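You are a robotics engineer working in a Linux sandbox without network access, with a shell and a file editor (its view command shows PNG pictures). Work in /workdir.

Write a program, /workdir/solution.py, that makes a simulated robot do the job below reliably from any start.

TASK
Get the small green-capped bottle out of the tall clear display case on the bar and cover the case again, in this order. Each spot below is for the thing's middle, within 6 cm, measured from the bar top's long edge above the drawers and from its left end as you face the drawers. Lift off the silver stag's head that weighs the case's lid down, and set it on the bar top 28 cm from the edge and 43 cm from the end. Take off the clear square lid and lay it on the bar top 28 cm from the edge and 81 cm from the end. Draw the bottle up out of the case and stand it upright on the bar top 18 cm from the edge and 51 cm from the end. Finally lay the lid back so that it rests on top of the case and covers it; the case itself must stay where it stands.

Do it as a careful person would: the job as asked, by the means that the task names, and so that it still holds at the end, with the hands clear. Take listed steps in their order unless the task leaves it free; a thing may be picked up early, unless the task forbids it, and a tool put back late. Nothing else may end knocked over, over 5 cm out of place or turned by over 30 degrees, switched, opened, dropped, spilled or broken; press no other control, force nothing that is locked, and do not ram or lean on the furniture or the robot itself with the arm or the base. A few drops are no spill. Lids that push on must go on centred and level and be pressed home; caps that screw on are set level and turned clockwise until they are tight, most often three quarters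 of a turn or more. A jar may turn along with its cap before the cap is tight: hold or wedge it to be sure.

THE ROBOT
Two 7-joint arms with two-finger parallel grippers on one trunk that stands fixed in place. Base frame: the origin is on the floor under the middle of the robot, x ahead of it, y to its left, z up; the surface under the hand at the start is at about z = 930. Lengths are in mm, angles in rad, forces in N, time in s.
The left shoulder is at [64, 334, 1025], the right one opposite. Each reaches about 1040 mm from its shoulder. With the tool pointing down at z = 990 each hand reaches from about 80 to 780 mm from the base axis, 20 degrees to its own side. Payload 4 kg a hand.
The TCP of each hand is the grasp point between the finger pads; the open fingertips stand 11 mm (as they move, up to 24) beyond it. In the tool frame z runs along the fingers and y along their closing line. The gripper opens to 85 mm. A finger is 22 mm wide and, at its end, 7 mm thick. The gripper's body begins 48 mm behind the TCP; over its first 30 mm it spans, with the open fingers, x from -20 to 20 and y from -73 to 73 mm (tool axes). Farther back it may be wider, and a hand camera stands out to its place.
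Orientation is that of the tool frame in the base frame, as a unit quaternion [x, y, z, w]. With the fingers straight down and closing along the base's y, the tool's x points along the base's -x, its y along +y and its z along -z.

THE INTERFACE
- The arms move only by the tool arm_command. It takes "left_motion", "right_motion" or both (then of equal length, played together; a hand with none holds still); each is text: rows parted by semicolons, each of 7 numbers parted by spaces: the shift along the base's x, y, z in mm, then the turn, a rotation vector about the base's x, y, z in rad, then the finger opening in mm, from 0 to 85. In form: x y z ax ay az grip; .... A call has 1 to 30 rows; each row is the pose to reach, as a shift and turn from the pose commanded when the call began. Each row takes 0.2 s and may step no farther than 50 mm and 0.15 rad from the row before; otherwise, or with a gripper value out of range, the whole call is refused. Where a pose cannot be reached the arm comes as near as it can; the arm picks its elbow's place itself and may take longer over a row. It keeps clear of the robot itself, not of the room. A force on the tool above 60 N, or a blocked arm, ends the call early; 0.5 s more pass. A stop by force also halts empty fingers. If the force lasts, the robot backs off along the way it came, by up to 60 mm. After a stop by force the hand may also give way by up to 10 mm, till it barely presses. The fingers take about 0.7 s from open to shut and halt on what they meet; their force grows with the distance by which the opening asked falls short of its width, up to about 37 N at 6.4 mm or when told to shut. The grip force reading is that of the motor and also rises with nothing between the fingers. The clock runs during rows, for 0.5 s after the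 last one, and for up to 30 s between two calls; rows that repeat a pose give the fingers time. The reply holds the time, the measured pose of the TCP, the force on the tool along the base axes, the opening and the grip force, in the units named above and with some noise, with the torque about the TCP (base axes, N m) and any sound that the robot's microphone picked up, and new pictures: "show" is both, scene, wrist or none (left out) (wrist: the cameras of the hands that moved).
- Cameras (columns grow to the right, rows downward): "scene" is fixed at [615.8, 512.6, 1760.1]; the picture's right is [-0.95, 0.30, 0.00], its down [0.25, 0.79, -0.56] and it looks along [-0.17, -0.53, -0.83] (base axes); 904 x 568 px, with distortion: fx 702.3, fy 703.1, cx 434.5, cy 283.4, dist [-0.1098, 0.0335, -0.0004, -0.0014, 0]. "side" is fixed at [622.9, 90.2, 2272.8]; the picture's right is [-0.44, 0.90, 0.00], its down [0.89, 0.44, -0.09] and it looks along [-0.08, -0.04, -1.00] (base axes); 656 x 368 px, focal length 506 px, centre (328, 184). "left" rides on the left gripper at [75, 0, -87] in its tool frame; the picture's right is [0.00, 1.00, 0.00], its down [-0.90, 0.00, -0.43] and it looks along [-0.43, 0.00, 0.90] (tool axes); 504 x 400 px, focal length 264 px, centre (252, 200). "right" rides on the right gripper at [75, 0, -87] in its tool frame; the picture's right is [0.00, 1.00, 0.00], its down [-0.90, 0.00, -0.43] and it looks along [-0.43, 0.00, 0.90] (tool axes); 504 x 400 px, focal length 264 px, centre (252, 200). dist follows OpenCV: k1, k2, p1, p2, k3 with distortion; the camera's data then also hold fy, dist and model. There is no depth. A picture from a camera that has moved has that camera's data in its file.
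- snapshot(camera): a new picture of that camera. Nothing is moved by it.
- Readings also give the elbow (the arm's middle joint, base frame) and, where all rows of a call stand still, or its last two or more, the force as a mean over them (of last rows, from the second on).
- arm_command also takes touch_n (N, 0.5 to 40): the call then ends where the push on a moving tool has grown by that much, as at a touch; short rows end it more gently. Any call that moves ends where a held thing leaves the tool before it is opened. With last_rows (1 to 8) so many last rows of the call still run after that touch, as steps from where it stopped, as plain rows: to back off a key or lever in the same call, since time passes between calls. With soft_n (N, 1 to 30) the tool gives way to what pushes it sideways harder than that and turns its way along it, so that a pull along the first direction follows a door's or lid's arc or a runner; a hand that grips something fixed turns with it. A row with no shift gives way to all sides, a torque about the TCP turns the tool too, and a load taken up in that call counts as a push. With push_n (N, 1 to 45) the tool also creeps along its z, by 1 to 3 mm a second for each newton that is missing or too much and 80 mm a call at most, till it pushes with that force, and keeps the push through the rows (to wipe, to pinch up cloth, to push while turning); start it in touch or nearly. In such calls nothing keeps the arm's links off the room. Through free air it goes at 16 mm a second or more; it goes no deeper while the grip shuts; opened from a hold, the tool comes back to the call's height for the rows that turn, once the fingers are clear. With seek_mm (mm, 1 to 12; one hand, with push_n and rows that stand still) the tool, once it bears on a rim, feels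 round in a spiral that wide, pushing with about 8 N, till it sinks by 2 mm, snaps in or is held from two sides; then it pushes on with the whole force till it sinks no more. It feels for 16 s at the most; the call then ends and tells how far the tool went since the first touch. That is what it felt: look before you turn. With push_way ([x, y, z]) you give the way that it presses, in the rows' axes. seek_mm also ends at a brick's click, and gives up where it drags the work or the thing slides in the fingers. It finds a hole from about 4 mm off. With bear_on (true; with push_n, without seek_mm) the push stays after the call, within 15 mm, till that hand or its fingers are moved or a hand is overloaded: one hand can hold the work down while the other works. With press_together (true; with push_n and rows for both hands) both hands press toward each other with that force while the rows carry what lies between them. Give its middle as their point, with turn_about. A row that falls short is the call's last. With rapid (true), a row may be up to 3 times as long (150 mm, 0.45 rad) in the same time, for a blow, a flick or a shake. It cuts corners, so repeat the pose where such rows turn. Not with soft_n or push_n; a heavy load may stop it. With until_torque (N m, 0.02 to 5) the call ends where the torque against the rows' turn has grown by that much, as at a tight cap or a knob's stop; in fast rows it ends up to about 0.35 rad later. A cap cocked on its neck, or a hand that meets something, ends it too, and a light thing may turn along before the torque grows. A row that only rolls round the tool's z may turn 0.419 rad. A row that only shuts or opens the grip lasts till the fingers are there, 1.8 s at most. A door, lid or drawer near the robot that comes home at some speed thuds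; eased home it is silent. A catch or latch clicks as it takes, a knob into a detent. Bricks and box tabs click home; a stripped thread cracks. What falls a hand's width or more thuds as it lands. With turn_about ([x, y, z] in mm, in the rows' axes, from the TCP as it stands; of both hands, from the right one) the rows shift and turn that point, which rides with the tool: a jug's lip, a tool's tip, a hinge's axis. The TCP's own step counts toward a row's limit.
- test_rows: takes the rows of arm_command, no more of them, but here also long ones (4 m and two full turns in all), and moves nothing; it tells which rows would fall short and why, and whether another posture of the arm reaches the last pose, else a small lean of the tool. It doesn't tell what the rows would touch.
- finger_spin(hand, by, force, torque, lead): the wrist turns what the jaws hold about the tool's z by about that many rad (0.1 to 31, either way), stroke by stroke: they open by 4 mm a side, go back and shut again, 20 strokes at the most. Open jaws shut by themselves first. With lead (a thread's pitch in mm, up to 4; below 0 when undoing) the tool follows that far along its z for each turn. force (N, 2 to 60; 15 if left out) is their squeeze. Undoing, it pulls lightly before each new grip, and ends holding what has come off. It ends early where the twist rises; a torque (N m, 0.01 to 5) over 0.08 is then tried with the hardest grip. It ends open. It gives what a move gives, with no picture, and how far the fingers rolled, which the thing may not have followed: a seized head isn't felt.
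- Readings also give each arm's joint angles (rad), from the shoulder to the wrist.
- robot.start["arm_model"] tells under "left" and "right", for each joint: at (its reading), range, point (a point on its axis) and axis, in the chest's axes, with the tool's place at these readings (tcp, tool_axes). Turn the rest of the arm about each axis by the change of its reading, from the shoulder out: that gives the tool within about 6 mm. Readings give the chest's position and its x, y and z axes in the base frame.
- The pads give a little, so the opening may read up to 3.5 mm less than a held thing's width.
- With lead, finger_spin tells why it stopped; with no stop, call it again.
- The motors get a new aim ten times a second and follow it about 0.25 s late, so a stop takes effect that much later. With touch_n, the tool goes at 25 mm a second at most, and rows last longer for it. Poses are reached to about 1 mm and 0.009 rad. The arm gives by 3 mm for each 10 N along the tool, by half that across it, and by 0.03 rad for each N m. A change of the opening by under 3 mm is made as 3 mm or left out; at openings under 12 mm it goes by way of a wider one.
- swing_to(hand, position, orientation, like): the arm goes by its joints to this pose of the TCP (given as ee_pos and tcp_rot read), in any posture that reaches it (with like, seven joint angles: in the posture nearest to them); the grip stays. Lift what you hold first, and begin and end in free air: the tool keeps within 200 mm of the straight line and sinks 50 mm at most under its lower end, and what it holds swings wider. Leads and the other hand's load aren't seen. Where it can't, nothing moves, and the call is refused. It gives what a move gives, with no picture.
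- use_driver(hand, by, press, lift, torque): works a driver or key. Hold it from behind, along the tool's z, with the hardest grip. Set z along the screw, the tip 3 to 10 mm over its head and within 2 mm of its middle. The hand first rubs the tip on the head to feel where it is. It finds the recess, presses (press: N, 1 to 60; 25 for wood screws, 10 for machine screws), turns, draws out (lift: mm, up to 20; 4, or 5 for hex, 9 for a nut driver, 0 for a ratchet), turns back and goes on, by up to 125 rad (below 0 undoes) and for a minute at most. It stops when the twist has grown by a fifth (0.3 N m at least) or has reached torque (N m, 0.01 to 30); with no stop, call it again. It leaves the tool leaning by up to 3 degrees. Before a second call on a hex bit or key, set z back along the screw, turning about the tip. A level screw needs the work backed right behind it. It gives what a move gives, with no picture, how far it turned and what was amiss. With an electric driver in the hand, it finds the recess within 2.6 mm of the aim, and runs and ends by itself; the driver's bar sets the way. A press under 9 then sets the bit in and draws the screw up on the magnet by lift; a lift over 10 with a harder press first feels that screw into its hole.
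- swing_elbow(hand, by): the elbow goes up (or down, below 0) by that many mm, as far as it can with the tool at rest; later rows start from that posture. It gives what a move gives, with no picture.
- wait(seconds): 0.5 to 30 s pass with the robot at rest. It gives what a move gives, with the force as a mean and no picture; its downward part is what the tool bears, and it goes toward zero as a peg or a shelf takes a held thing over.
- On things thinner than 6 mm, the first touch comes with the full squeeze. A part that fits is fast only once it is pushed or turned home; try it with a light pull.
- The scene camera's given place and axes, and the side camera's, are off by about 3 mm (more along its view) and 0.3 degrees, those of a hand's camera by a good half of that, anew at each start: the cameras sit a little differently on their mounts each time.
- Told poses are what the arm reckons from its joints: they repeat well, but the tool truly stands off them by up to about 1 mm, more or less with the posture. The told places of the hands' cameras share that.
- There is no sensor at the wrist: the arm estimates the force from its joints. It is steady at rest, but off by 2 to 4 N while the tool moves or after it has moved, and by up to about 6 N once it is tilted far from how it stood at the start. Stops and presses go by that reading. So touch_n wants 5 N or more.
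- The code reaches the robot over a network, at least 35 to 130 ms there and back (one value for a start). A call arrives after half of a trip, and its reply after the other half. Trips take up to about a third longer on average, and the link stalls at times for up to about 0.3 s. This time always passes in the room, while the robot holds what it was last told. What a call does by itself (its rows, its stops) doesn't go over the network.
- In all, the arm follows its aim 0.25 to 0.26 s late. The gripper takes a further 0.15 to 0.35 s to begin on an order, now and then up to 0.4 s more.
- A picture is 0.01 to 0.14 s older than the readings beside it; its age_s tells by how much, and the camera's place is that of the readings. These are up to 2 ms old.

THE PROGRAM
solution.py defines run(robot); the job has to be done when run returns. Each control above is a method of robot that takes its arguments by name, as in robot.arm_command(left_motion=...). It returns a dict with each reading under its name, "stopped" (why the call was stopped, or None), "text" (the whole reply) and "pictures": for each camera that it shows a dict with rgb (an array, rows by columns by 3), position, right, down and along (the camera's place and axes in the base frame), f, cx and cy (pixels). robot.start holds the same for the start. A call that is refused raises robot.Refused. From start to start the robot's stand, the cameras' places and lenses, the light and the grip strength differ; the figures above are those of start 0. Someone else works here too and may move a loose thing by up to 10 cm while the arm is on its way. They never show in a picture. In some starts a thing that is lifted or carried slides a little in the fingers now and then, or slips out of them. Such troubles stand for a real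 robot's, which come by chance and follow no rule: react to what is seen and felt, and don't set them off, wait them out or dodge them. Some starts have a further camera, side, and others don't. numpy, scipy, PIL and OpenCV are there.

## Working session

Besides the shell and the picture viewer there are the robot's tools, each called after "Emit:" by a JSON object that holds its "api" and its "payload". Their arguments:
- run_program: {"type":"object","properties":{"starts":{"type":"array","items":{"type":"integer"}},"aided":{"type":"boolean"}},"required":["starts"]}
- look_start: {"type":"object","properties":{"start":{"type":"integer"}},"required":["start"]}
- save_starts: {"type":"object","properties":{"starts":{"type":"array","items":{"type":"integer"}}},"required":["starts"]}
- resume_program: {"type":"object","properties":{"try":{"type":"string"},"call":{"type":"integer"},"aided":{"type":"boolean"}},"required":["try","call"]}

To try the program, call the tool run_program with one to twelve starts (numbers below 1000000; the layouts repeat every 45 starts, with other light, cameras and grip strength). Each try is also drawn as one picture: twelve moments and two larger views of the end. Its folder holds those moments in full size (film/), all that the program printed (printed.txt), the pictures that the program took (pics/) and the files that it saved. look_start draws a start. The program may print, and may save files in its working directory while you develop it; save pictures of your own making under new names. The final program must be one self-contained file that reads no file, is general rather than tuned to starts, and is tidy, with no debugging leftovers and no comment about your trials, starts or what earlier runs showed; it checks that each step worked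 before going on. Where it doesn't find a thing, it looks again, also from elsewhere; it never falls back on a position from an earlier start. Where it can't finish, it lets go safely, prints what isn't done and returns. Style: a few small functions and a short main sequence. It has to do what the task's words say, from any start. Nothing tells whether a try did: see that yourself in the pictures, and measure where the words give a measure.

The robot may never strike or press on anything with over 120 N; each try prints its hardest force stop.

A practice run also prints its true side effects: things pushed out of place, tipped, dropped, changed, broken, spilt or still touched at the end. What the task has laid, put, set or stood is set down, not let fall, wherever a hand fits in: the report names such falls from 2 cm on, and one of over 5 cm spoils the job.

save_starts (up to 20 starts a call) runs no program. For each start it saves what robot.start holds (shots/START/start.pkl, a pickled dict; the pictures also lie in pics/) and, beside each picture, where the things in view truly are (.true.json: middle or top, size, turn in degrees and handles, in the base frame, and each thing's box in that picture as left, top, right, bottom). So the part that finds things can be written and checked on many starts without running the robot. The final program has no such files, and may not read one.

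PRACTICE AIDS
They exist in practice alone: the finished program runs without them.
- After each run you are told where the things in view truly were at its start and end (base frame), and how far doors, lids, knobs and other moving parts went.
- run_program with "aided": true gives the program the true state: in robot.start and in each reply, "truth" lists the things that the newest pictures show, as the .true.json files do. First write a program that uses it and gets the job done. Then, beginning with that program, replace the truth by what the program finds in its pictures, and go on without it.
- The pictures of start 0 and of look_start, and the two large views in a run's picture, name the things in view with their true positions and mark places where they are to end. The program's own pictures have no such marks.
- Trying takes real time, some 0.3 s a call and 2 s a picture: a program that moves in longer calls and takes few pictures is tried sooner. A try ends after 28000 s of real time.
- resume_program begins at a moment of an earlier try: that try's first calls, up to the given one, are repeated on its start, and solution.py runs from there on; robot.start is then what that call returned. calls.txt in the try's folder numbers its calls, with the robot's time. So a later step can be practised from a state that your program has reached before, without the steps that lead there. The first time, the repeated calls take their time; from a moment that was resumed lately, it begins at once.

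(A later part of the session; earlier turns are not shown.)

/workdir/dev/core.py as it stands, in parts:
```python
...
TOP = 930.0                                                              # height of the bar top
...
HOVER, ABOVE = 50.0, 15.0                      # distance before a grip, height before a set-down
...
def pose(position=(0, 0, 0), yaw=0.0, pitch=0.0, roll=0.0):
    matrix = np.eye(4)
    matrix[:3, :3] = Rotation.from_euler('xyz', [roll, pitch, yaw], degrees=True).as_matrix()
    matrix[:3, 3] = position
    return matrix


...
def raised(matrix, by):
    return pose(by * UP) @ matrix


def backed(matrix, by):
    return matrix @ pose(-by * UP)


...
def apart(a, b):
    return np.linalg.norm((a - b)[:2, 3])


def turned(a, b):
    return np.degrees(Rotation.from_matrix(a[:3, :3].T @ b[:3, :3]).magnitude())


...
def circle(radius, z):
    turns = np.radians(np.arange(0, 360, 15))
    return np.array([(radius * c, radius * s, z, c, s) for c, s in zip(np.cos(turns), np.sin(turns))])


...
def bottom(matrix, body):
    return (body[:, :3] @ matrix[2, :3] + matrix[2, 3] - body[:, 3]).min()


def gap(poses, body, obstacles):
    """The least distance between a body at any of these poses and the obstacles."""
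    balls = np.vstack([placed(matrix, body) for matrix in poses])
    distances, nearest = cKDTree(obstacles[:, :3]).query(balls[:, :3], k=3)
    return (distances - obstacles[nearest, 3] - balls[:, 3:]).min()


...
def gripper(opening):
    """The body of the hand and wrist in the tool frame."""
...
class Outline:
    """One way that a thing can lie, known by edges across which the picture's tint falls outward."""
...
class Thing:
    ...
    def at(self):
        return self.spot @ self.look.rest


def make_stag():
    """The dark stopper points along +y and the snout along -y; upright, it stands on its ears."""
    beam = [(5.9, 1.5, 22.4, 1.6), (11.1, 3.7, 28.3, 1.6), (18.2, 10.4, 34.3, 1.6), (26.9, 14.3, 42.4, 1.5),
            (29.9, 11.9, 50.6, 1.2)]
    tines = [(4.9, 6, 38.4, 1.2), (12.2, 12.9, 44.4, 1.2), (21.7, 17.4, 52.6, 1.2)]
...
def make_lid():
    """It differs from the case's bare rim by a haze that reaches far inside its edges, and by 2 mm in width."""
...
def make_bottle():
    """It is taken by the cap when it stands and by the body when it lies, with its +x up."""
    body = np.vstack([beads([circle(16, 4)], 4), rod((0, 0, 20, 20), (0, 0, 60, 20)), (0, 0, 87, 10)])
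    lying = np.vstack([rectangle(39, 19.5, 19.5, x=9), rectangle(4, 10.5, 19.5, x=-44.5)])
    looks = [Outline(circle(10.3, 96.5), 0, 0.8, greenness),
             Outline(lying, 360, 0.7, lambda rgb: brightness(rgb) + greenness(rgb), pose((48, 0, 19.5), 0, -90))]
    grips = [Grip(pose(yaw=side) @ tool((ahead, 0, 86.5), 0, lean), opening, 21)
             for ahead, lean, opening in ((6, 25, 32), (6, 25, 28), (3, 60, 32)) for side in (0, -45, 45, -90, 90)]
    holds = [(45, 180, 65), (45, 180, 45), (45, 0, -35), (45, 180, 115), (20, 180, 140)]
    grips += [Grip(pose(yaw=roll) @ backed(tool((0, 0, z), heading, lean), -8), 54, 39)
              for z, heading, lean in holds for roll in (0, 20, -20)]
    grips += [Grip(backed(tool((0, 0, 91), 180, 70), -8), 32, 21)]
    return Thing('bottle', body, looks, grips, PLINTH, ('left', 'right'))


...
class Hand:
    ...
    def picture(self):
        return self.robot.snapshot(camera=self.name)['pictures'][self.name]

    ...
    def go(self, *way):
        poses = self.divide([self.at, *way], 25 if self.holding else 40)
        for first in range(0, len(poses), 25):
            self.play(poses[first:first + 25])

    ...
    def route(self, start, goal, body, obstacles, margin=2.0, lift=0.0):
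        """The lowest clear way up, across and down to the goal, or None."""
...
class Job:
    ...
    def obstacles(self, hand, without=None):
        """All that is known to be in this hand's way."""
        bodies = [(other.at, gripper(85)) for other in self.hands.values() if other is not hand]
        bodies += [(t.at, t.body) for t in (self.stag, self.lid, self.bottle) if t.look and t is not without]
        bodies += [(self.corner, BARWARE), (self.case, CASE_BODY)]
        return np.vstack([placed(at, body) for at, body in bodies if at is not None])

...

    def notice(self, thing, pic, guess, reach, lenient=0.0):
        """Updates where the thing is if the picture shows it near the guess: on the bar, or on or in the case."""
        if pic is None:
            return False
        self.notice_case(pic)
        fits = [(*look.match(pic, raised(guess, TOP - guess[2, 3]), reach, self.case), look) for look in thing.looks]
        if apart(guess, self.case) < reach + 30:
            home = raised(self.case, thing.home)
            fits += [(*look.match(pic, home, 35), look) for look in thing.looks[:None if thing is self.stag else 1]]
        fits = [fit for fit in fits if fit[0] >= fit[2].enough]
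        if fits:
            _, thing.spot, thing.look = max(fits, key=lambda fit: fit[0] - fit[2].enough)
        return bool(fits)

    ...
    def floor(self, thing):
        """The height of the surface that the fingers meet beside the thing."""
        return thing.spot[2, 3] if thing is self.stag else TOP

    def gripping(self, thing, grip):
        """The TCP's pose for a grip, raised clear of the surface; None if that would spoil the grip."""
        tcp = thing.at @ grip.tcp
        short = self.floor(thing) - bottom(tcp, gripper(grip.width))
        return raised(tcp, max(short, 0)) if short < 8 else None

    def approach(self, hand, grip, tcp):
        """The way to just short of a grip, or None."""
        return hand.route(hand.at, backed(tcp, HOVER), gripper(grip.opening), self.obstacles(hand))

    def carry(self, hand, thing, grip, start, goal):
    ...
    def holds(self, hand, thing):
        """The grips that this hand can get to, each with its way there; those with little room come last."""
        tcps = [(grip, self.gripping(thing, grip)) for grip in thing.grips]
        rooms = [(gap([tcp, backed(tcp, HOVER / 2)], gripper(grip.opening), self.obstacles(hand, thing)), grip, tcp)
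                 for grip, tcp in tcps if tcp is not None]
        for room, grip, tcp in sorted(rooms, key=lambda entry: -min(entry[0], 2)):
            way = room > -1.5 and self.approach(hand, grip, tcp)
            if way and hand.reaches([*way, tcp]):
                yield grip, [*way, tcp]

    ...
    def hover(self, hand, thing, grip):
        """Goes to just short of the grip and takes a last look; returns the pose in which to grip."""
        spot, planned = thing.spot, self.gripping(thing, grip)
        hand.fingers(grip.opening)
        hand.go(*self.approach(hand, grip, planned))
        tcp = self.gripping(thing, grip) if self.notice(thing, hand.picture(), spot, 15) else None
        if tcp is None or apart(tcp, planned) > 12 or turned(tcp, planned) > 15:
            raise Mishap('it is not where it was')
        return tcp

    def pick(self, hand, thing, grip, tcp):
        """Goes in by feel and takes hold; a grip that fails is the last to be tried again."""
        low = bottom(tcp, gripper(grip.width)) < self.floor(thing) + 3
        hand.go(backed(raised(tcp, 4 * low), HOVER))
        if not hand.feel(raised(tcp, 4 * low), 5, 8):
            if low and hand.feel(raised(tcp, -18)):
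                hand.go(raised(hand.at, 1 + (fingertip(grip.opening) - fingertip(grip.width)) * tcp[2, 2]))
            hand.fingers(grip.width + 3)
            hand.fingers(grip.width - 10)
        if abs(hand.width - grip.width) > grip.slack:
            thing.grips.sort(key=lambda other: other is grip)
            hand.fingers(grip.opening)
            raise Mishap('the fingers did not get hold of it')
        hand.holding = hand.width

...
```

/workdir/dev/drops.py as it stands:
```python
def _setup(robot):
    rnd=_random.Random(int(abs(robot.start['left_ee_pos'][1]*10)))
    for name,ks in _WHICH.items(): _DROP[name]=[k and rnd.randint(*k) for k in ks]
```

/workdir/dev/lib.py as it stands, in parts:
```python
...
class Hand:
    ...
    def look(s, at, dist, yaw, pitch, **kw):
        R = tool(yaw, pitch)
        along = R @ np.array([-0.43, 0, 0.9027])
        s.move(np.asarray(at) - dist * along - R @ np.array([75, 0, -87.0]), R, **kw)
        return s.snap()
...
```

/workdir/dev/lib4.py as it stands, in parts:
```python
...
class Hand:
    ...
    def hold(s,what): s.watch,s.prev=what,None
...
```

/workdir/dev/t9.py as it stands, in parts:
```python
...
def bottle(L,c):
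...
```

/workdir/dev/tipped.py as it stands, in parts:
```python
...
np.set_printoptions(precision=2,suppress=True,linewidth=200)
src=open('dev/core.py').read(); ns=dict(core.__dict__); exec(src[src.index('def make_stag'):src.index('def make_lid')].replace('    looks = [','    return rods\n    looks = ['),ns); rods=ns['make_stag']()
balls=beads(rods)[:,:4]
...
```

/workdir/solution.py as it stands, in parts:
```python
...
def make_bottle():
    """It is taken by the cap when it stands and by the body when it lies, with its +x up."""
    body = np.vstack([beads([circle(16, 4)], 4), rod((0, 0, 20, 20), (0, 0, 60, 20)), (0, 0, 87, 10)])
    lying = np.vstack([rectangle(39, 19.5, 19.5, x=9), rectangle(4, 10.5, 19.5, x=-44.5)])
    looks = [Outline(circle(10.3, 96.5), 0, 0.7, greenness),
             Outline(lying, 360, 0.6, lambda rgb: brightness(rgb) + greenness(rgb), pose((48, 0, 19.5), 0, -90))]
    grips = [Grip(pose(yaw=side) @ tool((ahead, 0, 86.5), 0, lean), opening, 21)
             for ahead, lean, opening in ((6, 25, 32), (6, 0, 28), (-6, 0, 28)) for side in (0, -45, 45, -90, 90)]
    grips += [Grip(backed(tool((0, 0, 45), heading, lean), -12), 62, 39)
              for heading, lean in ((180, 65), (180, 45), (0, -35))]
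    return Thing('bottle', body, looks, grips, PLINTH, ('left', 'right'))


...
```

View /workdir/v/a.png

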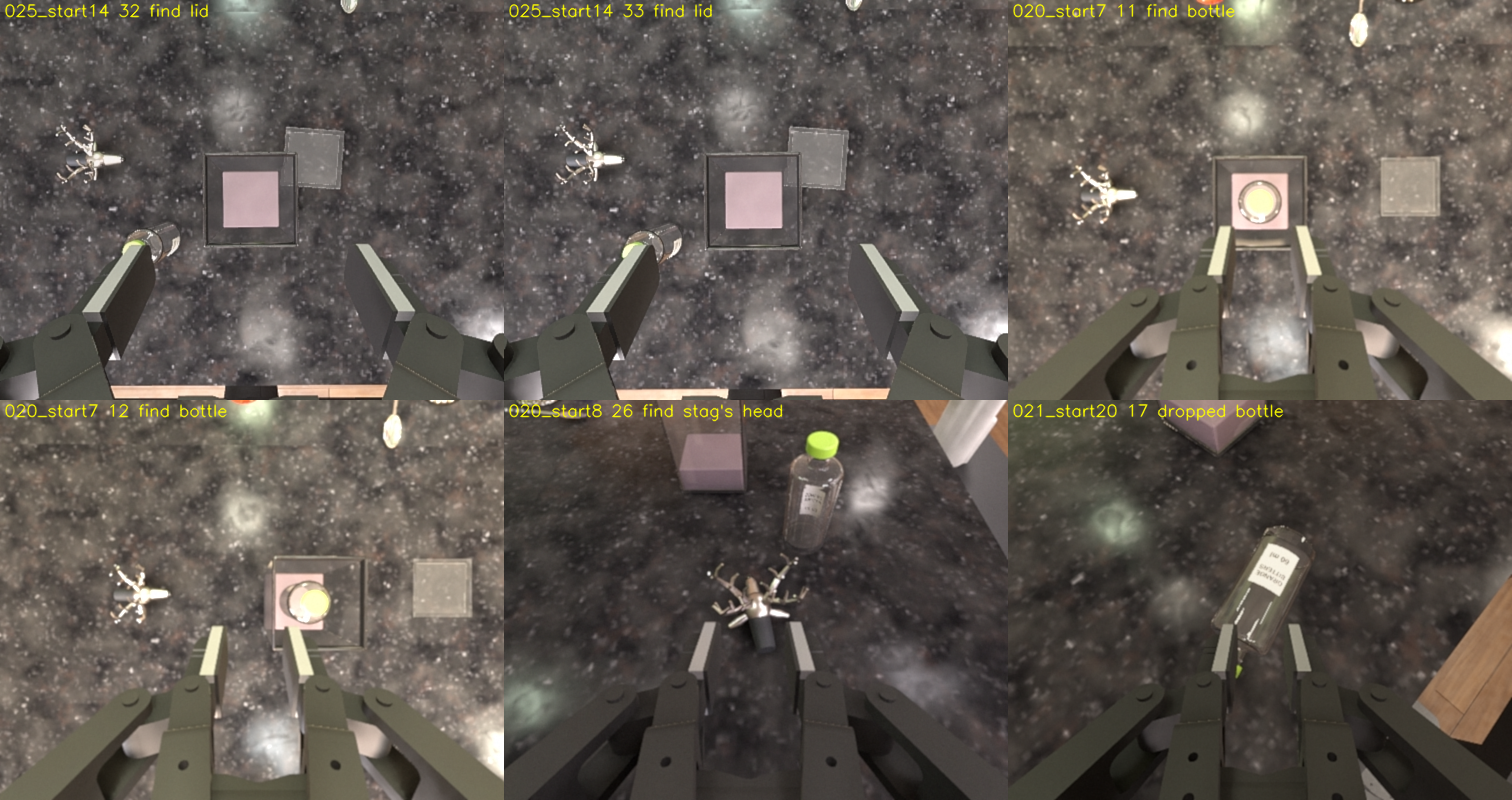

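```bash
cd /workdir && python - <<'EOF'
p='dev/core.py'; s=open(p).read()
def rep(a,b):
    global s
    assert s.count(a)==1,(s.count(a),a)
    s=s.replace(a,b)
rep("Outline(circle(10.3, 96.5), 0, 0.8, greenness)","Outline(circle(10.3, 96.5), 0, 0.7, greenness)")
rep("Outline(lying, 360, 0.7,","Outline(lying, 360, 0.6,")
rep("def notice(self, thing, pic, guess, reach, lenient=0.0):","def notice(self, thing, pic, guess, reach, strictness=1.0):")
rep("fits = [fit for fit in fits if fit[0] >= fit[2].enough]","fits = [fit for fit in fits if fit[0] >= strictness * fit[2].enough]")
rep('''        return self.spot @ self.look.rest

''','''        return self.spot @ self.look.rest

    def distrust(self, grip):
        """Makes this grip the last to be tried again."""
        self.grips.sort(key=lambda other: other is grip)

''')
rep('''        short = self.floor(thing) - bottom(tcp, gripper(grip.width))
        return raised(tcp, max(short, 0)) if short < 8 else None

    def approach(self, hand, grip, tcp):
        """The way to just short of a grip, or None."""
        return hand.route(hand.at, backed(tcp, HOVER), gripper(grip.opening), self.obstacles(hand))
''','''        short = self.floor(thing) - min(bottom(tcp, gripper(opening)) for opening in (grip.width, grip.opening))
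        return raised(tcp, max(short, 0)) if short < 8 else None

    def inward(self, thing, share):
        """A shift toward the case's middle that keeps the fingers off the rim when they reach in for the bottle."""
        inside = thing is self.bottle and thing.spot[2, 3] > TOP
        return pose((*(self.case - thing.spot)[:2, 3] * share * inside, 0))

    def approach(self, hand, thing, grip, tcp):
        """The way to just short of a grip, or None."""
        short = self.inward(thing, 0.5) @ backed(tcp, HOVER)
        return hand.route(hand.at, short, gripper(grip.opening), self.obstacles(hand))
''')
rep('''        rooms = [(gap([tcp, backed(tcp, HOVER / 2)], gripper(grip.opening), self.obstacles(hand, thing)), grip, tcp)
                 for grip, tcp in tcps if tcp is not None]
        for room, grip, tcp in sorted(rooms, key=lambda entry: -min(entry[0], 2)):
            way = room > -1.5 and self.approach(hand, grip, tcp)
''','''        shift, obstacles = self.inward(thing, 0.25), self.obstacles(hand, thing)
        rooms = [(gap([shift @ tcp, shift @ backed(tcp, HOVER / 2)], gripper(grip.opening), obstacles), grip, tcp)
                 for grip, tcp in tcps if tcp is not None]
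        for room, grip, tcp in sorted(rooms, key=lambda entry: -min(entry[0], 2)):
            way = room > -1.5 and self.approach(hand, thing, grip, tcp)
''')
rep('''        hand.go(*self.approach(hand, grip, planned))
        tcp = self.gripping(thing, grip) if self.notice(thing, hand.picture(), spot, 15) else None
        if tcp is None or apart(tcp, planned) > 12 or turned(tcp, planned) > 15:
''','''        hand.go(*self.approach(hand, thing, grip, planned))
        tcp = self.gripping(thing, grip) if self.notice(thing, hand.picture(), spot, 15, 0.8) else None
        if tcp is None or apart(tcp, planned) > 12 or turned(tcp, planned) > 15:
            thing.distrust(grip)
''')
rep('''        """Goes in by feel and takes hold; a grip that fails is the last to be tried again."""''','''        """Goes in by feel and takes hold."""''')
rep("        hand.go(backed(raised(tcp, 4 * low), HOVER))\n","        hand.go(self.inward(thing, 0.5) @ backed(raised(tcp, 4 * low), HOVER))\n")
rep("            thing.grips.sort(key=lambda other: other is grip)\n            hand.fingers","            thing.distrust(grip)\n            hand.fingers")
open(p,'w').write(s)
EOF
python - <<'EOF'
import sys; sys.path.insert(0,'/workdir/dev')
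from core import *
np.set_printoptions(precision=1,suppress=True,linewidth=200)
for th in (make_stag(),make_lid(),make_bottle()):
    print(th.name)
    for i,g in enumerate(th.grips):
        a=np.array([bottom(l.rest@g.tcp,gripper(g.width)) for l in th.looks]); b=np.array([bottom(l.rest@g.tcp,gripper(g.opening)) for l in th.looks])
        m=(b<a-0.01)&(b>-12)&(b<3)
        if m.any(): print(i,np.nonzero(m)[0],a[m],b[m])
EOF
```

```text
stag's head
lid
bottle
16 [1] [0.1] [-0.3]
17 [1] [0.1] [-0.3]
19 [1] [-1.2] [-2.]
20 [1] [-1.2] [-2.]
22 [1] [-1.4] [-2.6]
23 [1] [-1.4] [-2.6]
25 [1] [0.1] [-0.3]
26 [1] [0.1] [-0.3]
28 [1] [-1.3] [-2.3]
29 [1] [-1.3] [-2.3]
```

```bash
cd /workdir && cat > dev/mk.sh <<'EOF'
#!/bin/sh
# usage: mk.sh [which-dict]
cd /workdir
if [ -n "$1" ]; then (cat dev/core.py dev/trace.py dev/drops.py; echo "_WHICH=$1"; echo "$2") > solution.py; else cat dev/core.py dev/trace.py > solution.py; fi
python -c "import ast;ast.parse(open('solution.py').read())"
EOF
chmod +x dev/mk.sh; dev/mk.sh "{\"stag's head\":[(3,7)],'bottle':[(7,12)]}"
```

```text
(no output)
```

Emit:
{"api": "run_program", "payload": {"starts": [20,21,22,25,26,27], "aided": true}}

```text
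start 20: the program ran to its end; ended at 356 s after 222 calls; force stops 0; side effects: dash bottle was dropped, not set down; stag pourer was dropped, not set down; picture: runs/027_start20/film.png
truly, at the start (base frame, mm): stag head pourer middle [652.0, 49.0, 1099.0], turned 0.0 degrees; bar top top [748.0, 50.0, 930.0], turned -90.0 degrees; display case lid middle [650.0, 50.0, 1070.0], turned 0.0 degrees; clear display case middle [650.0, 50.0, 1000.0], turned 0.0 degrees
truly, at the end (base frame, mm): stag head pourer middle [651.0, 227.0, 956.0], turned 16.0 degrees; bar top top [748.0, 50.0, 930.0], turned -90.0 degrees; display case lid middle [650.0, 50.0, 1070.0], turned 1.0 degrees; green-capped bottle middle [551.0, 153.0, 976.0], turned 178.0 degrees; clear display case middle [650.0, 50.0, 1000.0], turned 0.0 degrees; green bottle cap middle [551.0, 153.0, 1023.0], turned 178.0 degrees
truly, parts that move: top left bar cupboard drawer slides from 0 (shut) to 455 (open) mm: 0 at the start, 0 to 0 on the way, 0 at the end; second left bar cupboard drawer slides from 0 (shut) to 455 (open) mm: 0 at the start, 0 to 0 on the way, 0 at the end; gift box lid turns from 0 (shut) to 170 (open) degrees: -0 at the start, -0 to -0 on the way, -0 at the end
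stag's head: DEV DROP at row 5
  found stag's head look 0 [603. 468. 956.] y14 t1
bottle: DEV DROP at row 12
  found bottle look 1 [666. 149. 949.] y-94 t91
t=356 calls 222 tests 60 pics 40

start 21: the program ran to its end; ended at 350 s after 240 calls; force stops 0; side effects: dash bottle tipped; dash bottle was dropped, not set down; stag pourer was dropped, not set down; picture: runs/027_start21/film.png
truly, at the start (base frame, mm): stag head pourer middle [602.0, -1.0, 1099.0], turned 0.0 degrees; bar top top [697.0, 0.0, 930.0], turned -90.0 degrees; display case lid middle [600.0, 0.0, 1070.0], turned 0.0 degrees; clear display case middle [600.0, 0.0, 1000.0], turned 0.0 degrees
truly, at the end (base frame, mm): stag head pourer middle [609.0, 204.0, 956.0], turned 78.0 degrees; bar top top [697.0, 0.0, 930.0], turned -90.0 degrees; display case lid middle [600.0, -200.0, 933.0], turned 1.0 degrees; green-capped bottle middle [595.0, 145.0, 962.0], turned -39.0 degrees; clear display case middle [600.0, 0.0, 1000.0], turned 0.0 degrees; green bottle cap middle [604.0, 188.0, 978.0], turned -39.0 degrees; ice cube middle [861.0, 53.0, 1020.0], turned -155.0 degrees; ice cube middle [881.0, 62.0, 1035.0], turned -52.0 degrees; mixing glass middle [881.0, 63.0, 1005.0], turned -90.0 degrees; ice cube middle [890.0, 43.0, 1019.0], turned -63.0 degrees; footed glass middle [918.0, 348.0, 988.0], turned -90.0 degrees
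truly, parts that move: top left bar cupboard drawer slides from 0 (shut) to 455 (open) mm: 0 at the start, 0 to 0 on the way, 0 at the end; right bar cupboard drawer slides from 0 (shut) to 455 (open) mm: 0 at the start, 0 to 0 on the way, 0 at the end; second left bar cupboard drawer slides from 0 (shut) to 455 (open) mm: 0 at the start, 0 to 0 on the way, 0 at the end; gift box lid turns from 0 (shut) to 170 (open) degrees: -0 at the start, -0 to -0 on the way, -0 at the end
stag's head: DEV DROP at row 7
  found stag's head look 0 [504. 360. 956.] y63 t1
bottle: DEV DROP at row 10
  found bottle look 1 [595. 145. 962.] y-38 t70
bottle: it is not where it was
  found bottle look 1 [595. 145. 962.] y-38 t70
bottle: it is not where it was
  found bottle look 1 [595. 145. 962.] y-38 t70
bottle: it is not where it was
  found bottle look 1 [595. 145. 962.] y-39 t70
bottle: it is not where it was
  found bottle look 1 [595. 145. 962.] y-39 t70
bottle: it is not where it was
  found bottle look 1 [595. 145. 962.] y-39 t70
bottle: it is not where it was
  found bottle look 1 [595. 145. 962.] y-39 t70
bottle: it is not where it was
  found bottle look 1 [595. 145. 962.] y-39 t70
bottle: it is not where it was
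  found bottle look 1 [595. 145. 962.] y-39 t70
bottle: it is not where it was
Stopped: the bottle could not be put in its place. Not done: stand the bottle on the bar; cover the case; check the stag's head; check the bottle; take the hands away
t=350 calls 240 tests 74 pics 48

start 22: the program ran to its end; ended at 318 s after 360 calls; force stops 0; side effects: dash bottle was dropped, not set down; green-capped bottle was let fall 6 cm into its place; picture: runs/027_start22/film.png
truly, at the start (base frame, mm): stag head pourer middle [602.0, -51.0, 1099.0], turned 0.0 degrees; bar top top [697.0, -50.0, 930.0], turned -90.0 degrees; display case lid middle [600.0, -50.0, 1070.0], turned 0.0 degrees; clear display case middle [600.0, -50.0, 1000.0], turned 0.0 degrees
truly, at the end (base frame, mm): stag head pourer middle [606.0, 131.0, 956.0], turned 136.0 degrees; bar top top [697.0, -50.0, 930.0], turned -90.0 degrees; display case lid middle [603.0, -251.0, 933.0], turned 1.0 degrees; green-capped bottle middle [603.0, -71.0, 1004.0], turned -87.0 degrees; clear display case middle [601.0, -60.0, 1000.0], turned 6.0 degrees; green bottle cap middle [603.0, -71.0, 1051.0], turned -87.0 degrees; ice cube middle [861.0, 3.0, 1020.0], turned -155.0 degrees; ice cube middle [881.0, 12.0, 1035.0], turned -52.0 degrees; mixing glass middle [881.0, 13.0, 1005.0], turned -90.0 degrees; julep strainer middle [929.0, -245.0, 941.0], turned -94.0 degrees; bar spoon middle [918.0, -186.0, 938.0], turned 174.0 degrees
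truly, parts that move: right bar cupboard drawer slides from 0 (shut) to 455 (open) mm: 0 at the start, 0 to 0 on the way, 0 at the end; top left bar cupboard drawer slides from 0 (shut) to 455 (open) mm: 0 at the start, 0 to 0 on the way, 0 at the end; second left bar cupboard drawer slides from 0 (shut) to 455 (open) mm: 0 at the start, 0 to 0 on the way, 0 at the end; atomiser button slides from 0 (shut) to 4 (open) mm: -0 at the start, -0 to -0 on the way, -0 at the end; gift box lid turns from 0 (shut) to 170 (open) degrees: -0 at the start, -0 to -0 on the way, -0 at the end
stag's head: DEV DROP at row 7
  found stag's head look 1 [669. 196. 955.] y-135 t70
bottle: DEV DROP at row 8
  found bottle look 0 [ 601.  -62. 1004.] y-94 t0
bottle: the fingers did not get hold of it
  found bottle look 0 [ 601.  -63. 1004.] y-94 t0
bottle: the fingers did not get hold of it
  found bottle look 0 [ 601.  -64. 1004.] y-93 t0
bottle: the fingers did not get hold of it
  found bottle look 0 [ 601.  -65. 1004.] y-92 t0
bottle: the fingers did not get hold of it
  found bottle look 0 [ 602.  -65. 1004.] y-92 t0
bottle: the fingers did not get hold of it
  found bottle look 0 [ 602.  -66. 1004.] y-91 t0
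bottle: the fingers did not get hold of it
  found bottle look 0 [ 602.  -67. 1004.] y-90 t0
bottle: the fingers did not get hold of it
  found bottle look 0 [ 602.  -69. 1004.] y-89 t0
bottle: the fingers did not get hold of it
  found bottle look 0 [ 602.  -70. 1004.] y-88 t0
bottle: the fingers did not get hold of it
Stopped: the bottle could not be put in its place. Not done: stand the bottle on the bar; cover the case; check the stag's head; check the bottle; take the hands away
t=318 calls 360 tests 202 pics 35

start 25: the program ran to its end; ended at 322 s after 222 calls; force stops 0; side effects: none; picture: runs/027_start25/film.png
truly, at the start (base frame, mm): stag head pourer middle [652.0, 49.0, 1099.0], turned 0.0 degrees; bar top top [748.0, 50.0, 930.0], turned -90.0 degrees; display case lid middle [650.0, 50.0, 1070.0], turned 0.0 degrees; clear display case middle [650.0, 50.0, 1000.0], turned 0.0 degrees
truly, at the end (base frame, mm): stag head pourer middle [650.0, 236.0, 956.0], turned 8.0 degrees; bar top top [748.0, 50.0, 930.0], turned -90.0 degrees; display case lid middle [652.0, 50.0, 1070.0], turned -1.0 degrees; green-capped bottle middle [554.0, 153.0, 976.0], turned -60.0 degrees; clear display case middle [652.0, 50.0, 1000.0], turned -1.0 degrees; green bottle cap middle [554.0, 153.0, 1023.0], turned -60.0 degrees
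truly, parts that move: top left bar cupboard drawer slides from 0 (shut) to 455 (open) mm: 0 at the start, 0 to 0 on the way, 0 at the end; second left bar cupboard drawer slides from 0 (shut) to 455 (open) mm: 0 at the start, 0 to 0 on the way, 0 at the end; gift box lid turns from 0 (shut) to 170 (open) degrees: -0 at the start, -0 to -0 on the way, -0 at the end
stag's head: DEV DROP at row 6
  found stag's head look 4 [601. 142. 959.] y101 t78
bottle: DEV DROP at row 10
  found bottle look 1 [610. 235. 949.] y22 t91
bottle: it is not where it was
  found bottle look 1 [610. 235. 949.] y22 t91
bottle: the arm fell short
bottle: the arm fell short
t=322 calls 222 tests 65 pics 35

start 26: the program ran to its end; ended at 301 s after 141 calls; force stops 0; side effects: stag pourer was dropped, not set down; picture: runs/027_start26/film.png
truly, at the start (base frame, mm): stag head pourer middle [602.0, -1.0, 1099.0], turned 0.0 degrees; bar top top [697.0, 0.0, 930.0], turned -90.0 degrees; display case lid middle [600.0, 0.0, 1070.0], turned 0.0 degrees; clear display case middle [600.0, 0.0, 1000.0], turned 0.0 degrees
truly, at the end (base frame, mm): stag head pourer middle [818.0, 86.0, 956.0], turned 163.0 degrees; bar top top [697.0, 0.0, 930.0], turned -90.0 degrees; display case lid middle [600.0, -1.0, 1070.0], turned 0.0 degrees; clear display case middle [600.0, 0.0, 1000.0], turned 0.0 degrees
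truly, parts that move: top left bar cupboard drawer slides from 0 (shut) to 455 (open) mm: 0 at the start, 0 to 0 on the way, 0 at the end; right bar cupboard drawer slides from 0 (shut) to 455 (open) mm: 0 at the start, 0 to 0 on the way, 0 at the end; second left bar cupboard drawer slides from 0 (shut) to 455 (open) mm: 0 at the start, 0 to 0 on the way, 0 at the end
stag's head: DEV DROP at row 4
Stopped: the stag's head was not found. Not done: set the stag's head on the bar; lay the lid on the bar; stand the bottle on the bar; cover the case; check the stag's head; check the bottle; take the hands away
t=301 calls 141 tests 46 pics 39

start 27: the program ran to its end; ended at 310 s after 150 calls; force stops 0; side effects: stag pourer tipped; stag pourer was dropped, not set down; picture: runs/027_start27/film.png
truly, at the start (base frame, mm): stag head pourer middle [602.0, -51.0, 1099.0], turned 0.0 degrees; bar top top [697.0, -50.0, 930.0], turned -90.0 degrees; display case lid middle [600.0, -50.0, 1070.0], turned 0.0 degrees; clear display case middle [600.0, -50.0, 1000.0], turned 0.0 degrees
truly, at the end (base frame, mm): stag head pourer middle [853.0, -81.0, 955.0], turned 83.0 degrees; bar top top [697.0, -50.0, 930.0], turned -90.0 degrees; display case lid middle [600.0, -51.0, 1070.0], turned 0.0 degrees; clear display case middle [600.0, -50.0, 1000.0], turned 0.0 degrees; plug middle [502.0, -1050.0, 926.0], turned -90.0 degrees
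truly, parts that move: right bar cupboard drawer slides from 0 (shut) to 455 (open) mm: 0 at the start, 0 to 0 on the way, 0 at the end; top left bar cupboard drawer slides from 0 (shut) to 455 (open) mm: 0 at the start, 0 to 0 on the way, 0 at the end; second left bar cupboard drawer slides from 0 (shut) to 455 (open) mm: 0 at the start, 0 to 0 on the way, 0 at the end; gift box lid turns from 0 (shut) to 170 (open) degrees: -0 at the start, -0 to -0 on the way, -0 at the end
stag's head: DEV DROP at row 5
Stopped: the stag's head was not found. Not done: set the stag's head on the bar; lay the lid on the bar; stand the bottle on the bar; cover the case; check the stag's head; check the bottle; take the hands away
t=310 calls 150 tests 49 pics 42
```

```bash
cd /workdir && grep -l "slipped\|left the tool" runs/*/printed.txt runs/*/log.txt runs/*/calls.txt 2>/dev/null | head -40; for r in 025_start0 025_start7 025_start13 025_start14; do echo == $r; grep -n "left the tool\|slipped" -B3 -A3 runs/$r/log.txt | cut -c1-190; done
```

```text
runs/006_start0/printed.txt
runs/006_start2/printed.txt
runs/006_start4/printed.txt
runs/007_start4/printed.txt
runs/009_start0/printed.txt
runs/009_start4/printed.txt
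runs/010_start0/printed.txt
runs/011_start0/printed.txt
runs/011_start12/printed.txt
runs/011_start18/printed.txt
runs/011_start24/printed.txt
runs/012_start0/printed.txt
runs/017_start18/printed.txt
runs/019_start0/printed.txt
runs/020_start11/printed.txt
runs/020_start13/printed.txt
runs/020_start14/printed.txt
runs/020_start16/printed.txt
runs/020_start8/printed.txt
runs/025_start13/printed.txt
runs/025_start14/printed.txt
runs/019_start0/log.txt
runs/020_start11/log.txt
runs/020_start13/log.txt
runs/020_start14/log.txt
runs/020_start16/log.txt
runs/020_start8/log.txt
runs/025_start13/log.txt
runs/025_start14/log.txt
runs/026_start23/log.txt
runs/027_start22/log.txt
== 025_start0
== 025_start7
== 025_start13
198- 202.2    l [545.9 306.8 951.8] f [-1.  -1.4  3.4] w 19.2 gf 0.1  | [544. 269. 956.] y-1 t1
199- 203.8    l [545.9 306.9 951.8] f [-1.1 -1.3  3.5] w 15.6 gf 40.5  | [545. 269. 956.] y-3 t1
200- 203.8 place stag's head
201: 205.6    l [559.5 227.  967.6] f [-1.3 -1.6  3.2] w 2.7 gf 0.0 stopped in row 6 (left hand): the held thing left the tool;  | [558. 190. 956.] y-1 t1
202: 205.6 !! place stag's head Mishap('it slipped out of the fingers')
203- 207.2    l [559.5 227.3 967.5] f [-1.2 -1.7  2.8] w 14.5 gf 0.0  | [559. 190. 957.] y-2 t1
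204- 208.2    l [560.2 271.6 991.4] f [-0.2 -0.5  2.5] w 14.5 gf 0.1  | [560. 235. 980.] y-2 t1
205- 208.2 find stag's head
--
251- 252.9    l [531.3 400.4 958.9] f [ 0.9 -1.4  4.7] w 13.6 gf 0.0  | [560. 394. 956.] y-102 t1
252- 254.7    l [531.3 400.4 959.1] f [ 1.1 -1.7  4.9] w 12.8 gf 41.6  | [560. 395. 956.] y-102 t1
253- 254.7 place stag's head
254: 257.4    l [528.6 246.5 974.2] f [ 0.  -0.7  3.1] w 0.0 gf 32.9 stopped in row 8 (left hand): the held thing left the tool;  | [561. 279. 956.] y-75 t1
255: 257.4 !! place stag's head Mishap('it slipped out of the fingers')
256- 259.0    l [528.6 246.4 974.1] f [ 0.  -0.6  3. ] w 12.1 gf 0.2  | [561. 279. 956.] y-75 t1
257- 263.3    l [ 493.3  252.4 1009.6] f [ 0.5 -0.7  2.3] w 12.1 gf 0.0  | [561. 279. 956.] y-75 t1
258- 263.3 find stag's head
== 025_start14
141- 140.2    r [ 667.4 -192.5  949.2] f [-1.6  0.2 -0.2] w 77.3 gf 0.0  | [ 670. -194.  933.] y1 t0
142- 141.8    r [ 667.4 -192.4  949.5] f [-1.8  0.1  1.1] w 73.9 gf 37.6  | [ 670. -193.  933.] y1 t0
143- 141.8 place lid
144: 145.2    r [ 651.7  -29.8 1107.5] f [-1.5  0.9  1.2] w 60.5 gf 0.1 stopped in row 14 (right hand): the held thing left the tool | [661. -80. 933.] y-7 t0
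145: 145.2 !! place lid Mishap('it slipped out of the fingers')
146- 146.7    r [ 651.7  -30.3 1108. ] f [-1.5  1.2  1.2] w 72.5 gf 0.1  | [661. -80. 933.] y-7 t0
147- 147.7    r [ 630.2  -29.5 1152.3] f [-1.7 -0.4  0.9] w 72.5 gf 0.1  | [661. -80. 933.] y-7 t0
148- 147.7 find lid
```

```bash
cd /workdir && grep -n "DEV DROP" -B3 -A60 runs/027_start22/log.txt | sed -n '/bottle/,$p' | grep -v "match n" | cut -c1-200 | sed -n 1,50p
```

```text
144- 165.5 place bottle
145- 167.5    l [ 597.3  -52.8 1191.5] f [ 2.5  1.2 -2.3] w 10.8 gf 0.1 stopped in row 6 (left hand): the held thing left the tool;  | [ 601.  -62. 1004.] y-94 t0
146: 167.5 !! place bottle Mishap('DEV DROP at row 8')
147- 169.8    l [ 575.8  -53.5 1235.9] f [ 4.5  2.5 -2.8] w 24.8 gf 0.1  | [ 601.  -62. 1004.] y-94 t0
148- 169.8 find bottle
149- 171.9    l [ 571.8  -54.1 1144.5] f [ 4.1  1.  -2.1] w 24.8 gf 0.0  
150- 174.1    l [ 572.   -54.1 1144.3] f [ 4.3  1.  -1.7] w 85.2 gf 0.0  
151- 174.1    pic 17 call 106
154- 174.1   notice bottle True [602.7 -64.9 958. ] y-0.0 look 0 | true [ 601.  -62. 1004.] y-94 t0
155- 174.1 plan bottle
156- 174.1    test: left hand would fall short: row 7 (row 7: joint 4 at its end (1 is at the shoulder); short by 26.0 mm and 0.0 rad; another posture of the arm reaches the last pose)
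157- 174.1    test: left hand would fall short: row 7 (row 7: joint 4 at its end (1 is at the shoulder); short by 26.0 mm and 0.0 rad; another posture of the arm reaches the last pose)
158- 174.1    test: left hand would fall short: row 7, 8, 9 (row 7: joint 4 at its end (1 is at the shoulder); short by 26.0 mm and 0.0 rad; another posture of the arm reaches the last pose)
159- 174.1    test: left hand would fall short: row 7 (row 7: joint 4 at its end (1 is at the shoulder); short by 26.0 mm and 0.0 rad; another posture of the arm reaches the last pose)
160- 174.1    test: left hand would fall short: row 7, 8, 9, 10, 11, 12 (row 7: joint 4 at its end (1 is at the shoulder); short by 26.0 mm and 0.0 rad; another posture of the arm reaches th
161- 174.1    test: left hand would fall short: row 7 (row 7: joint 4 at its end (1 is at the shoulder); short by 26.0 mm and 0.0 rad; another posture of the arm reaches the last pose)
162- 174.1    test: left hand would fall short: row 7, 11, 12, 13, 14, 15 (row 7: joint 4 at its end (1 is at the shoulder); short by 26.0 mm and 0.0 rad; no clear posture reaches the last p
163- 174.1    test: left hand would fall short: row 7, 12, 13 (row 7: joint 4 at its end (1 is at the shoulder); short by 26.0 mm and 0.0 rad; another posture of the arm reaches the last pos
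164- 174.1    test: left hand would fall short: row 3, 4, 5, 6 (row 3: joint 4 at its end (1 is at the shoulder); short by 14.0 mm and 0.506 rad; no clear posture reaches the last pose from 
165- 174.1   -> left grip 5 [ 598.   -64.9 1067.5   -0.    25.     0. ] to [ 499.    48.8 1039.5   -0.    25.     0. ] goal tilt 0
166- 174.1 hover bottle
167- 179.3    l [ 572.   -54.1 1144.3] f [ 4.2  1.  -1.7] w 28.5 gf 0.0  | [ 601.  -62. 1004.] y-94 t0
168- 180.7    l [ 576.1  -59.4 1112.6] f [ 3.8  2.  -2.9] w 28.5 gf 0.0  | [ 601.  -62. 1004.] y-94 t0
169- 180.7    pic 18 call 121
172- 180.7   notice bottle True [602.7 -64.8 958. ] y-0.5 look 0 | true [ 601.  -62. 1004.] y-94 t0
173- 180.7 pick bottle
174- 181.6    l [ 575.9  -59.4 1113. ] f [ 3.7  2.2 -2.3] w 28.5 gf 0.1  | [ 601.  -62. 1004.] y-94 t0
175- 184.0    l [ 589.7  -63.1 1087.7] f [ 2.   1.4 -1.2] w 28.5 gf 0.3 stopped in row 9 (left hand): the force on the tool changed  | [ 601.  -63. 1004.] y-94 t0
176- 184.0 !! pick bottle Mishap('the fingers did not get hold of it')
177- 185.0    l [ 567.4  -62.1 1131.8] f [ 3.7 -1.  -2.9] w 28.5 gf 0.0  | [ 601.  -63. 1004.] y-94 t0
178- 185.0 find bottle
179- 186.3    l [ 573.1  -55.7 1143.6] f [ 2.1  0.7 -2. ] w 28.5 gf 0.1  
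180- 188.1    l [ 573.   -55.6 1143.8] f [ 2.1  0.7 -2. ] w 85.2 gf 0.1  
181- 188.1    pic 19 call 128
184- 188.1   notice bottle True [602.7 -65.4 958. ] y1.1 look 0 | true [ 601.  -63. 1004.] y-94 t0
185- 188.1 plan bottle
186- 188.1    test: left hand would fall short: row 7 (row 7: joint 4 at its end (1 is at the shoulder); short by 25.0 mm and 0.0 rad; another posture of the arm reaches the last pose)
187- 188.1    test: left hand would fall short: row 7 (row 7: joint 4 at its end (1 is at the shoulder); short by 25.0 mm and 0.0 rad; another posture of the arm reaches the last pose)
188- 188.1    test: left hand would fall short: row 7, 8, 9 (row 7: joint 4 at its end (1 is at the shoulder); short by 25.0 mm and 0.0 rad; another posture of the arm reaches the last pose)
189- 188.1    test: left hand would fall short: row 7 (row 7: joint 4 at its end (1 is at the shoulder); short by 25.0 mm and 0.0 rad; another posture of the arm reaches the last pose)
190- 188.1    test: left hand would fall short: row 7, 8, 9, 10, 11, 12 (row 7: joint 4 at its end (1 is at the shoulder); short by 25.0 mm and 0.0 rad; another posture of the arm reaches th
191- 188.1    test: left hand would fall short: row 7 (row 7: joint 4 at its end (1 is at the shoulder); short by 25.0 mm and 0.0 rad; another posture of the arm reaches the last pose)
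192- 188.1    test: left hand would fall short: row 7, 11, 12, 13, 14, 15 (row 7: joint 4 at its end (1 is at the shoulder); short by 25.0 mm and 0.0 rad; no clear posture reaches the last p
193- 188.1    test: left hand would fall short: row 7, 12, 13 (row 7: joint 4 at its end (1 is at the shoulder); short by 25.0 mm and 0.0 rad; another posture of the arm reaches the last pos
194- 188.1    test: left hand would fall short: row 3, 4, 5, 6 (row 3: joint 4 at its end (1 is at the shoulder); short by 14.0 mm and 0.541 rad; no clear posture reaches the last pose from 
195- 188.1    test: left hand would fall short: row 7 (row 7: joint 4 at its end (1 is at the shoulder); short by 25.0 mm and 0.0 rad; another posture of the arm reaches the last pose)
196- 188.1    test: left hand would fall short: row 7 (row 7: joint 4 at its end (1 is at the shoulder); short by 25.0 mm and 0.0 rad; another posture of the arm reaches the last pose)
197- 188.1    test: left hand would fall short: row 7, 8, 9 (row 7: joint 4 at its end (1 is at the shoulder); short by 25.0 mm and 0.0 rad; another posture of the arm reaches the last pose)
198- 188.1    test: left hand would fall short: row 7 (row 7: joint 4 at its end (1 is at the shoulder); short by 25.0 mm and 0.0 rad; another posture of the arm reaches the last pose)
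199- 188.1    test: left hand would fall short: row 7, 8, 9, 10, 11, 12 (row 7: joint 4 at its end (1 is at the shoulder); short by 25.0 mm and 0.0 rad; another posture of the arm reaches th
```

```bash
cd /workdir && for r in 019_start0 020_start8 020_start11 020_start13 020_start14 020_start16; do echo == $r; grep -n "left the tool" -B2 -A2 runs/$r/log.txt | grep -v '!!' | cut -c1-170; done; for r in 006_start0 006_start2 006_start4 007_start4 009_start0 009_start4 010_start0 011_start0 011_start12 011_start18 011_start24 012_start0 017_start18; do echo == $r; grep -n "left the tool\|slipped" runs/$r/printed.txt | cut -c1-200; done
```

```text
== 019_start0
152- 141.1    r [ 702.9 -218.2  952.2] f [-1.1  0.6  0.2] w 85.2 gf 0.1  | [ 703. -219.  933.] y-2 t0
153- 144.5    r [ 704.3 -218.1  944. ] f [-3.7  0.   4.7] w 85.2 gf 0.2  | [ 703. -219.  933.] y-2 t0
154: 146.6    r [ 704.1 -218.5  947. ] f [-0.7  1.4 -1.2] w 77.2 gf 0.1 stopped in row 3 (right hand): the held thing left the tool; | [ 703. -218.  933.] y-2 t0
156- 146.6 let_go
157- 148.2    r [ 704.2 -218.5  947.2] f [-0.6  1.4 -1.1] w 85.2 gf 0.1  | [ 703. -218.  933.] y-2 t0
== 020_start8
39-  47.6    l [ 552.9   31.8 1094.5] f [ 0.5 -2.4  1.8] w 16.4 gf 37.2  | [ 553.   -1. 1099.] y-2 t1
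40-  47.6 place stag's head
41:  49.0    l [ 554.4   99.  1116. ] f [ 0.3 -1.5  1. ] w 2.4 gf 0.0 stopped in row 4 (left hand): the held thing left the tool;  | [ 552.   -8. 1099.] y6 t1
43-  49.0 let_go
--
137- 139.2    l [ 546.6   -0.2 1067.2] f [ 1.6 -1.9  2.4] w 21.2 gf 37.0  | [ 550.    0. 1005.] y-90 t0
138- 139.2 place bottle
139: 140.4    l [ 546.     0.4 1138.7] f [-0.5  0.3  1.5] w 7.6 gf 0.0 stopped in row 4 (left hand): the held thing left the tool;  | [ 554.    0. 1005.] y-90 t0
141- 140.4 let_go
== 020_start11
98-  96.1    l [ 597.1   -1.2 1067.7] f [-1.  -1.5 -0.7] w 21.2 gf 36.2  | [ 600.   -2. 1004.] y-90 t0
99-  96.1 place bottle
100:  97.6    l [ 596.8   -1.1 1164.7] f [-0.5  0.  -2.1] w 6.5 gf 0.1 stopped in row 5 (left hand): the held thing left the tool;  | [ 600.   -4. 1005.] y-90 t1
102-  97.6 let_go
== 020_start13
39-  47.3    l [ 554.6   34.9 1094.6] f [ 0.1 -1.2  4.2] w 16.0 gf 40.3  | [ 554.   -1. 1099.] y-2 t1
40-  47.3 place stag's head
41:  48.7    l [ 552.8   98.3 1115.7] f [-1.4 -0.6  3.2] w 0.9 gf 0.0 stopped in row 4 (left hand): the held thing left the tool;  | [ 553.   -2. 1099.] y-8 t1
43-  48.7 let_go
--
135- 135.8    l [ 546.2    4.6 1067.9] f [-0.3 -1.1  4. ] w 21.2 gf 40.8  | [ 550.    3. 1005.] y-90 t1
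136- 135.8 place bottle
137: 139.1    l [ 444.8  102.8 1183.5] f [ 0.2 -0.9  1.6] w 7.1 gf 0.0 stopped in row 13 (left hand): the held thing left the tool; heard: thud | [448. 199. 950.] y174 t9
139- 139.1 let_go
== 020_start14
39-  43.0    l [ 651.8   30.  1094.5] f [ 0.2 -1.7 -2.2] w 16.3 gf 37.8  | [ 652.   -1. 1099.] y-2 t1
40-  43.0 place stag's head
41:  44.9    l [ 661.5  166.9 1115.6] f [ 1.4 -2.4 -2.4] w 2.4 gf 0.0 stopped in row 7 (left hand): the held thing left the tool;  heard: thud | [749.  89. 961.] y-4 t14
43-  44.9 let_go
== 020_start16
98-  99.6    l [ 593.9   -0.3 1066.7] f [-1.6 -0.8 -0.1] w 21.3 gf 40.6  | [ 600.    0. 1005.] y-90 t0
99-  99.6 place bottle
100: 101.3    l [ 594.2   -0.5 1180.7] f [-0.5  0.3 -2.1] w 5.9 gf 0.0 stopped in row 6 (left hand): the held thing left the tool;  | [ 596.   -1. 1004.] y-86 t0
102- 101.3 let_go
--
123- 114.5    l [ 590.8   -1.1 1067.6] f [-2.7 -0.9 -2.1] w 21.3 gf 41.3  | [ 596.   -1. 1005.] y-86 t0
124- 114.5 place bottle
125: 116.3    l [ 590.8   -0.1 1192.4] f [-0.3 -0.2 -1.7] w 6.5 gf 0.1 stopped in row 6 (left hand): the held thing left the tool;  | [ 592.    4. 1004.] y-71 t0
127- 116.3 let_go
== 006_start0
20:move       left t=16.4 pos [ 651.4  191.4 1120.1] f [-1.1 -2.7 -1.3] tq [ 0.4  -0.3   0.06] w 55.2 gf 0.1 stop=stopped in row 6 (left hand): the held thing left the tool; the commanded pose is now 
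== 006_start2
15:move       left t=12.4 pos [ 601.3  -50.7 1118.4] f [1.9 1.7 0.6] tq [-0.24  0.3  -0.42] w 55.2 gf 0.0 stop=stopped in row 3 (left hand): the held thing left the tool; the commanded pose is now the
== 006_start4
20:move       left t=15.7 pos [ 651.7  174.7 1119.8] f [ 0.6 -1.1  2.4] tq [0.33 0.   0.1 ] w 55.4 gf 0.1 stop=stopped in row 8 (left hand): the held thing left the tool; the commanded pose is now the
== 007_start4
40:move       left t=19.6 pos [650.6 206.5 973.4] f [-0.8 -0.1  0.9] tq [ 0.12 -0.43  0.01] w 0.0 gf 26.8 stop=stopped in row 7 (left hand): the held thing left the tool; the commanded pose is now the
== 009_start0
86:go r t=103.0 pos [ 651.5  -53.2 1101.5] err 102.5 f [-1.4  0.5 -2.6] w 60.4 gf 0.1 stopped in row 4 (right hand): the held thing left the tool; the comma heard: thud
== 009_start4
86:go r t=106.3 pos [ 647.4  -10.5 1099.2] err 11.6 f [-1.2 -3.5  0.9] w 60.1 gf 0.0 stopped in row 7 (right hand): the held thing left the tool; the comma heard: thud
== 010_start0
3:go r t=103.3 pos [ 652.3  -94.4 1103.9] err 140.0 f [-0.6 -0.2 -1.5] w 60.4 gf 0.0 stopped in row 6 (right hand): the held thing left the tool; the comma heard: thud
== 011_start0
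7:go l t=18.5 pos [ 649.8  271.8 1114.8] err 0.8 f [-2.5  1.2  1.5] w 0.0 gf 28.5 stopped in row 8 (left hand): the held thing left the tool; the comman heard: thud
== 011_start12
9:go l t=21.3 pos [599.7 170.7 965.3] err 1.0 f [-0.1 -0.1  0.8] w 0.0 gf 27.3 stopped in row 6 (left hand): the held thing left the tool; the comman
== 011_start18
8:go l t=19.3 pos [ 550.1  101.7 1111.1] err 119.1 f [-1.3 -1.4  0.2] w 0.0 gf 29.5 stopped in row 4 (left hand): the held thing left the tool; the comman
== 011_start24
8:go l t=18.3 pos [ 649.2  162.  1114. ] err 59.0 f [ 0.3  0.7 -0.7] w 0.0 gf 31.4 stopped in row 6 (left hand): the held thing left the tool; the comman
== 012_start0
12:go l t=27.3 pos [ 650.2  200.5 1115.2] err 1.1 f [-2.7  0.5  0.1] w 0.0 gf 28.7 stopped in row 1 (left hand): the held thing left the tool; the comman heard: thud
== 017_start18
7:go r t=105.1 pos [ 505.  -115.4 1065.1] err 37.9 f [ 0.1 -1.   0.1] w 60.5 gf 0.0 stopped in row 6 (right hand): the held thing left the tool; the comma
```

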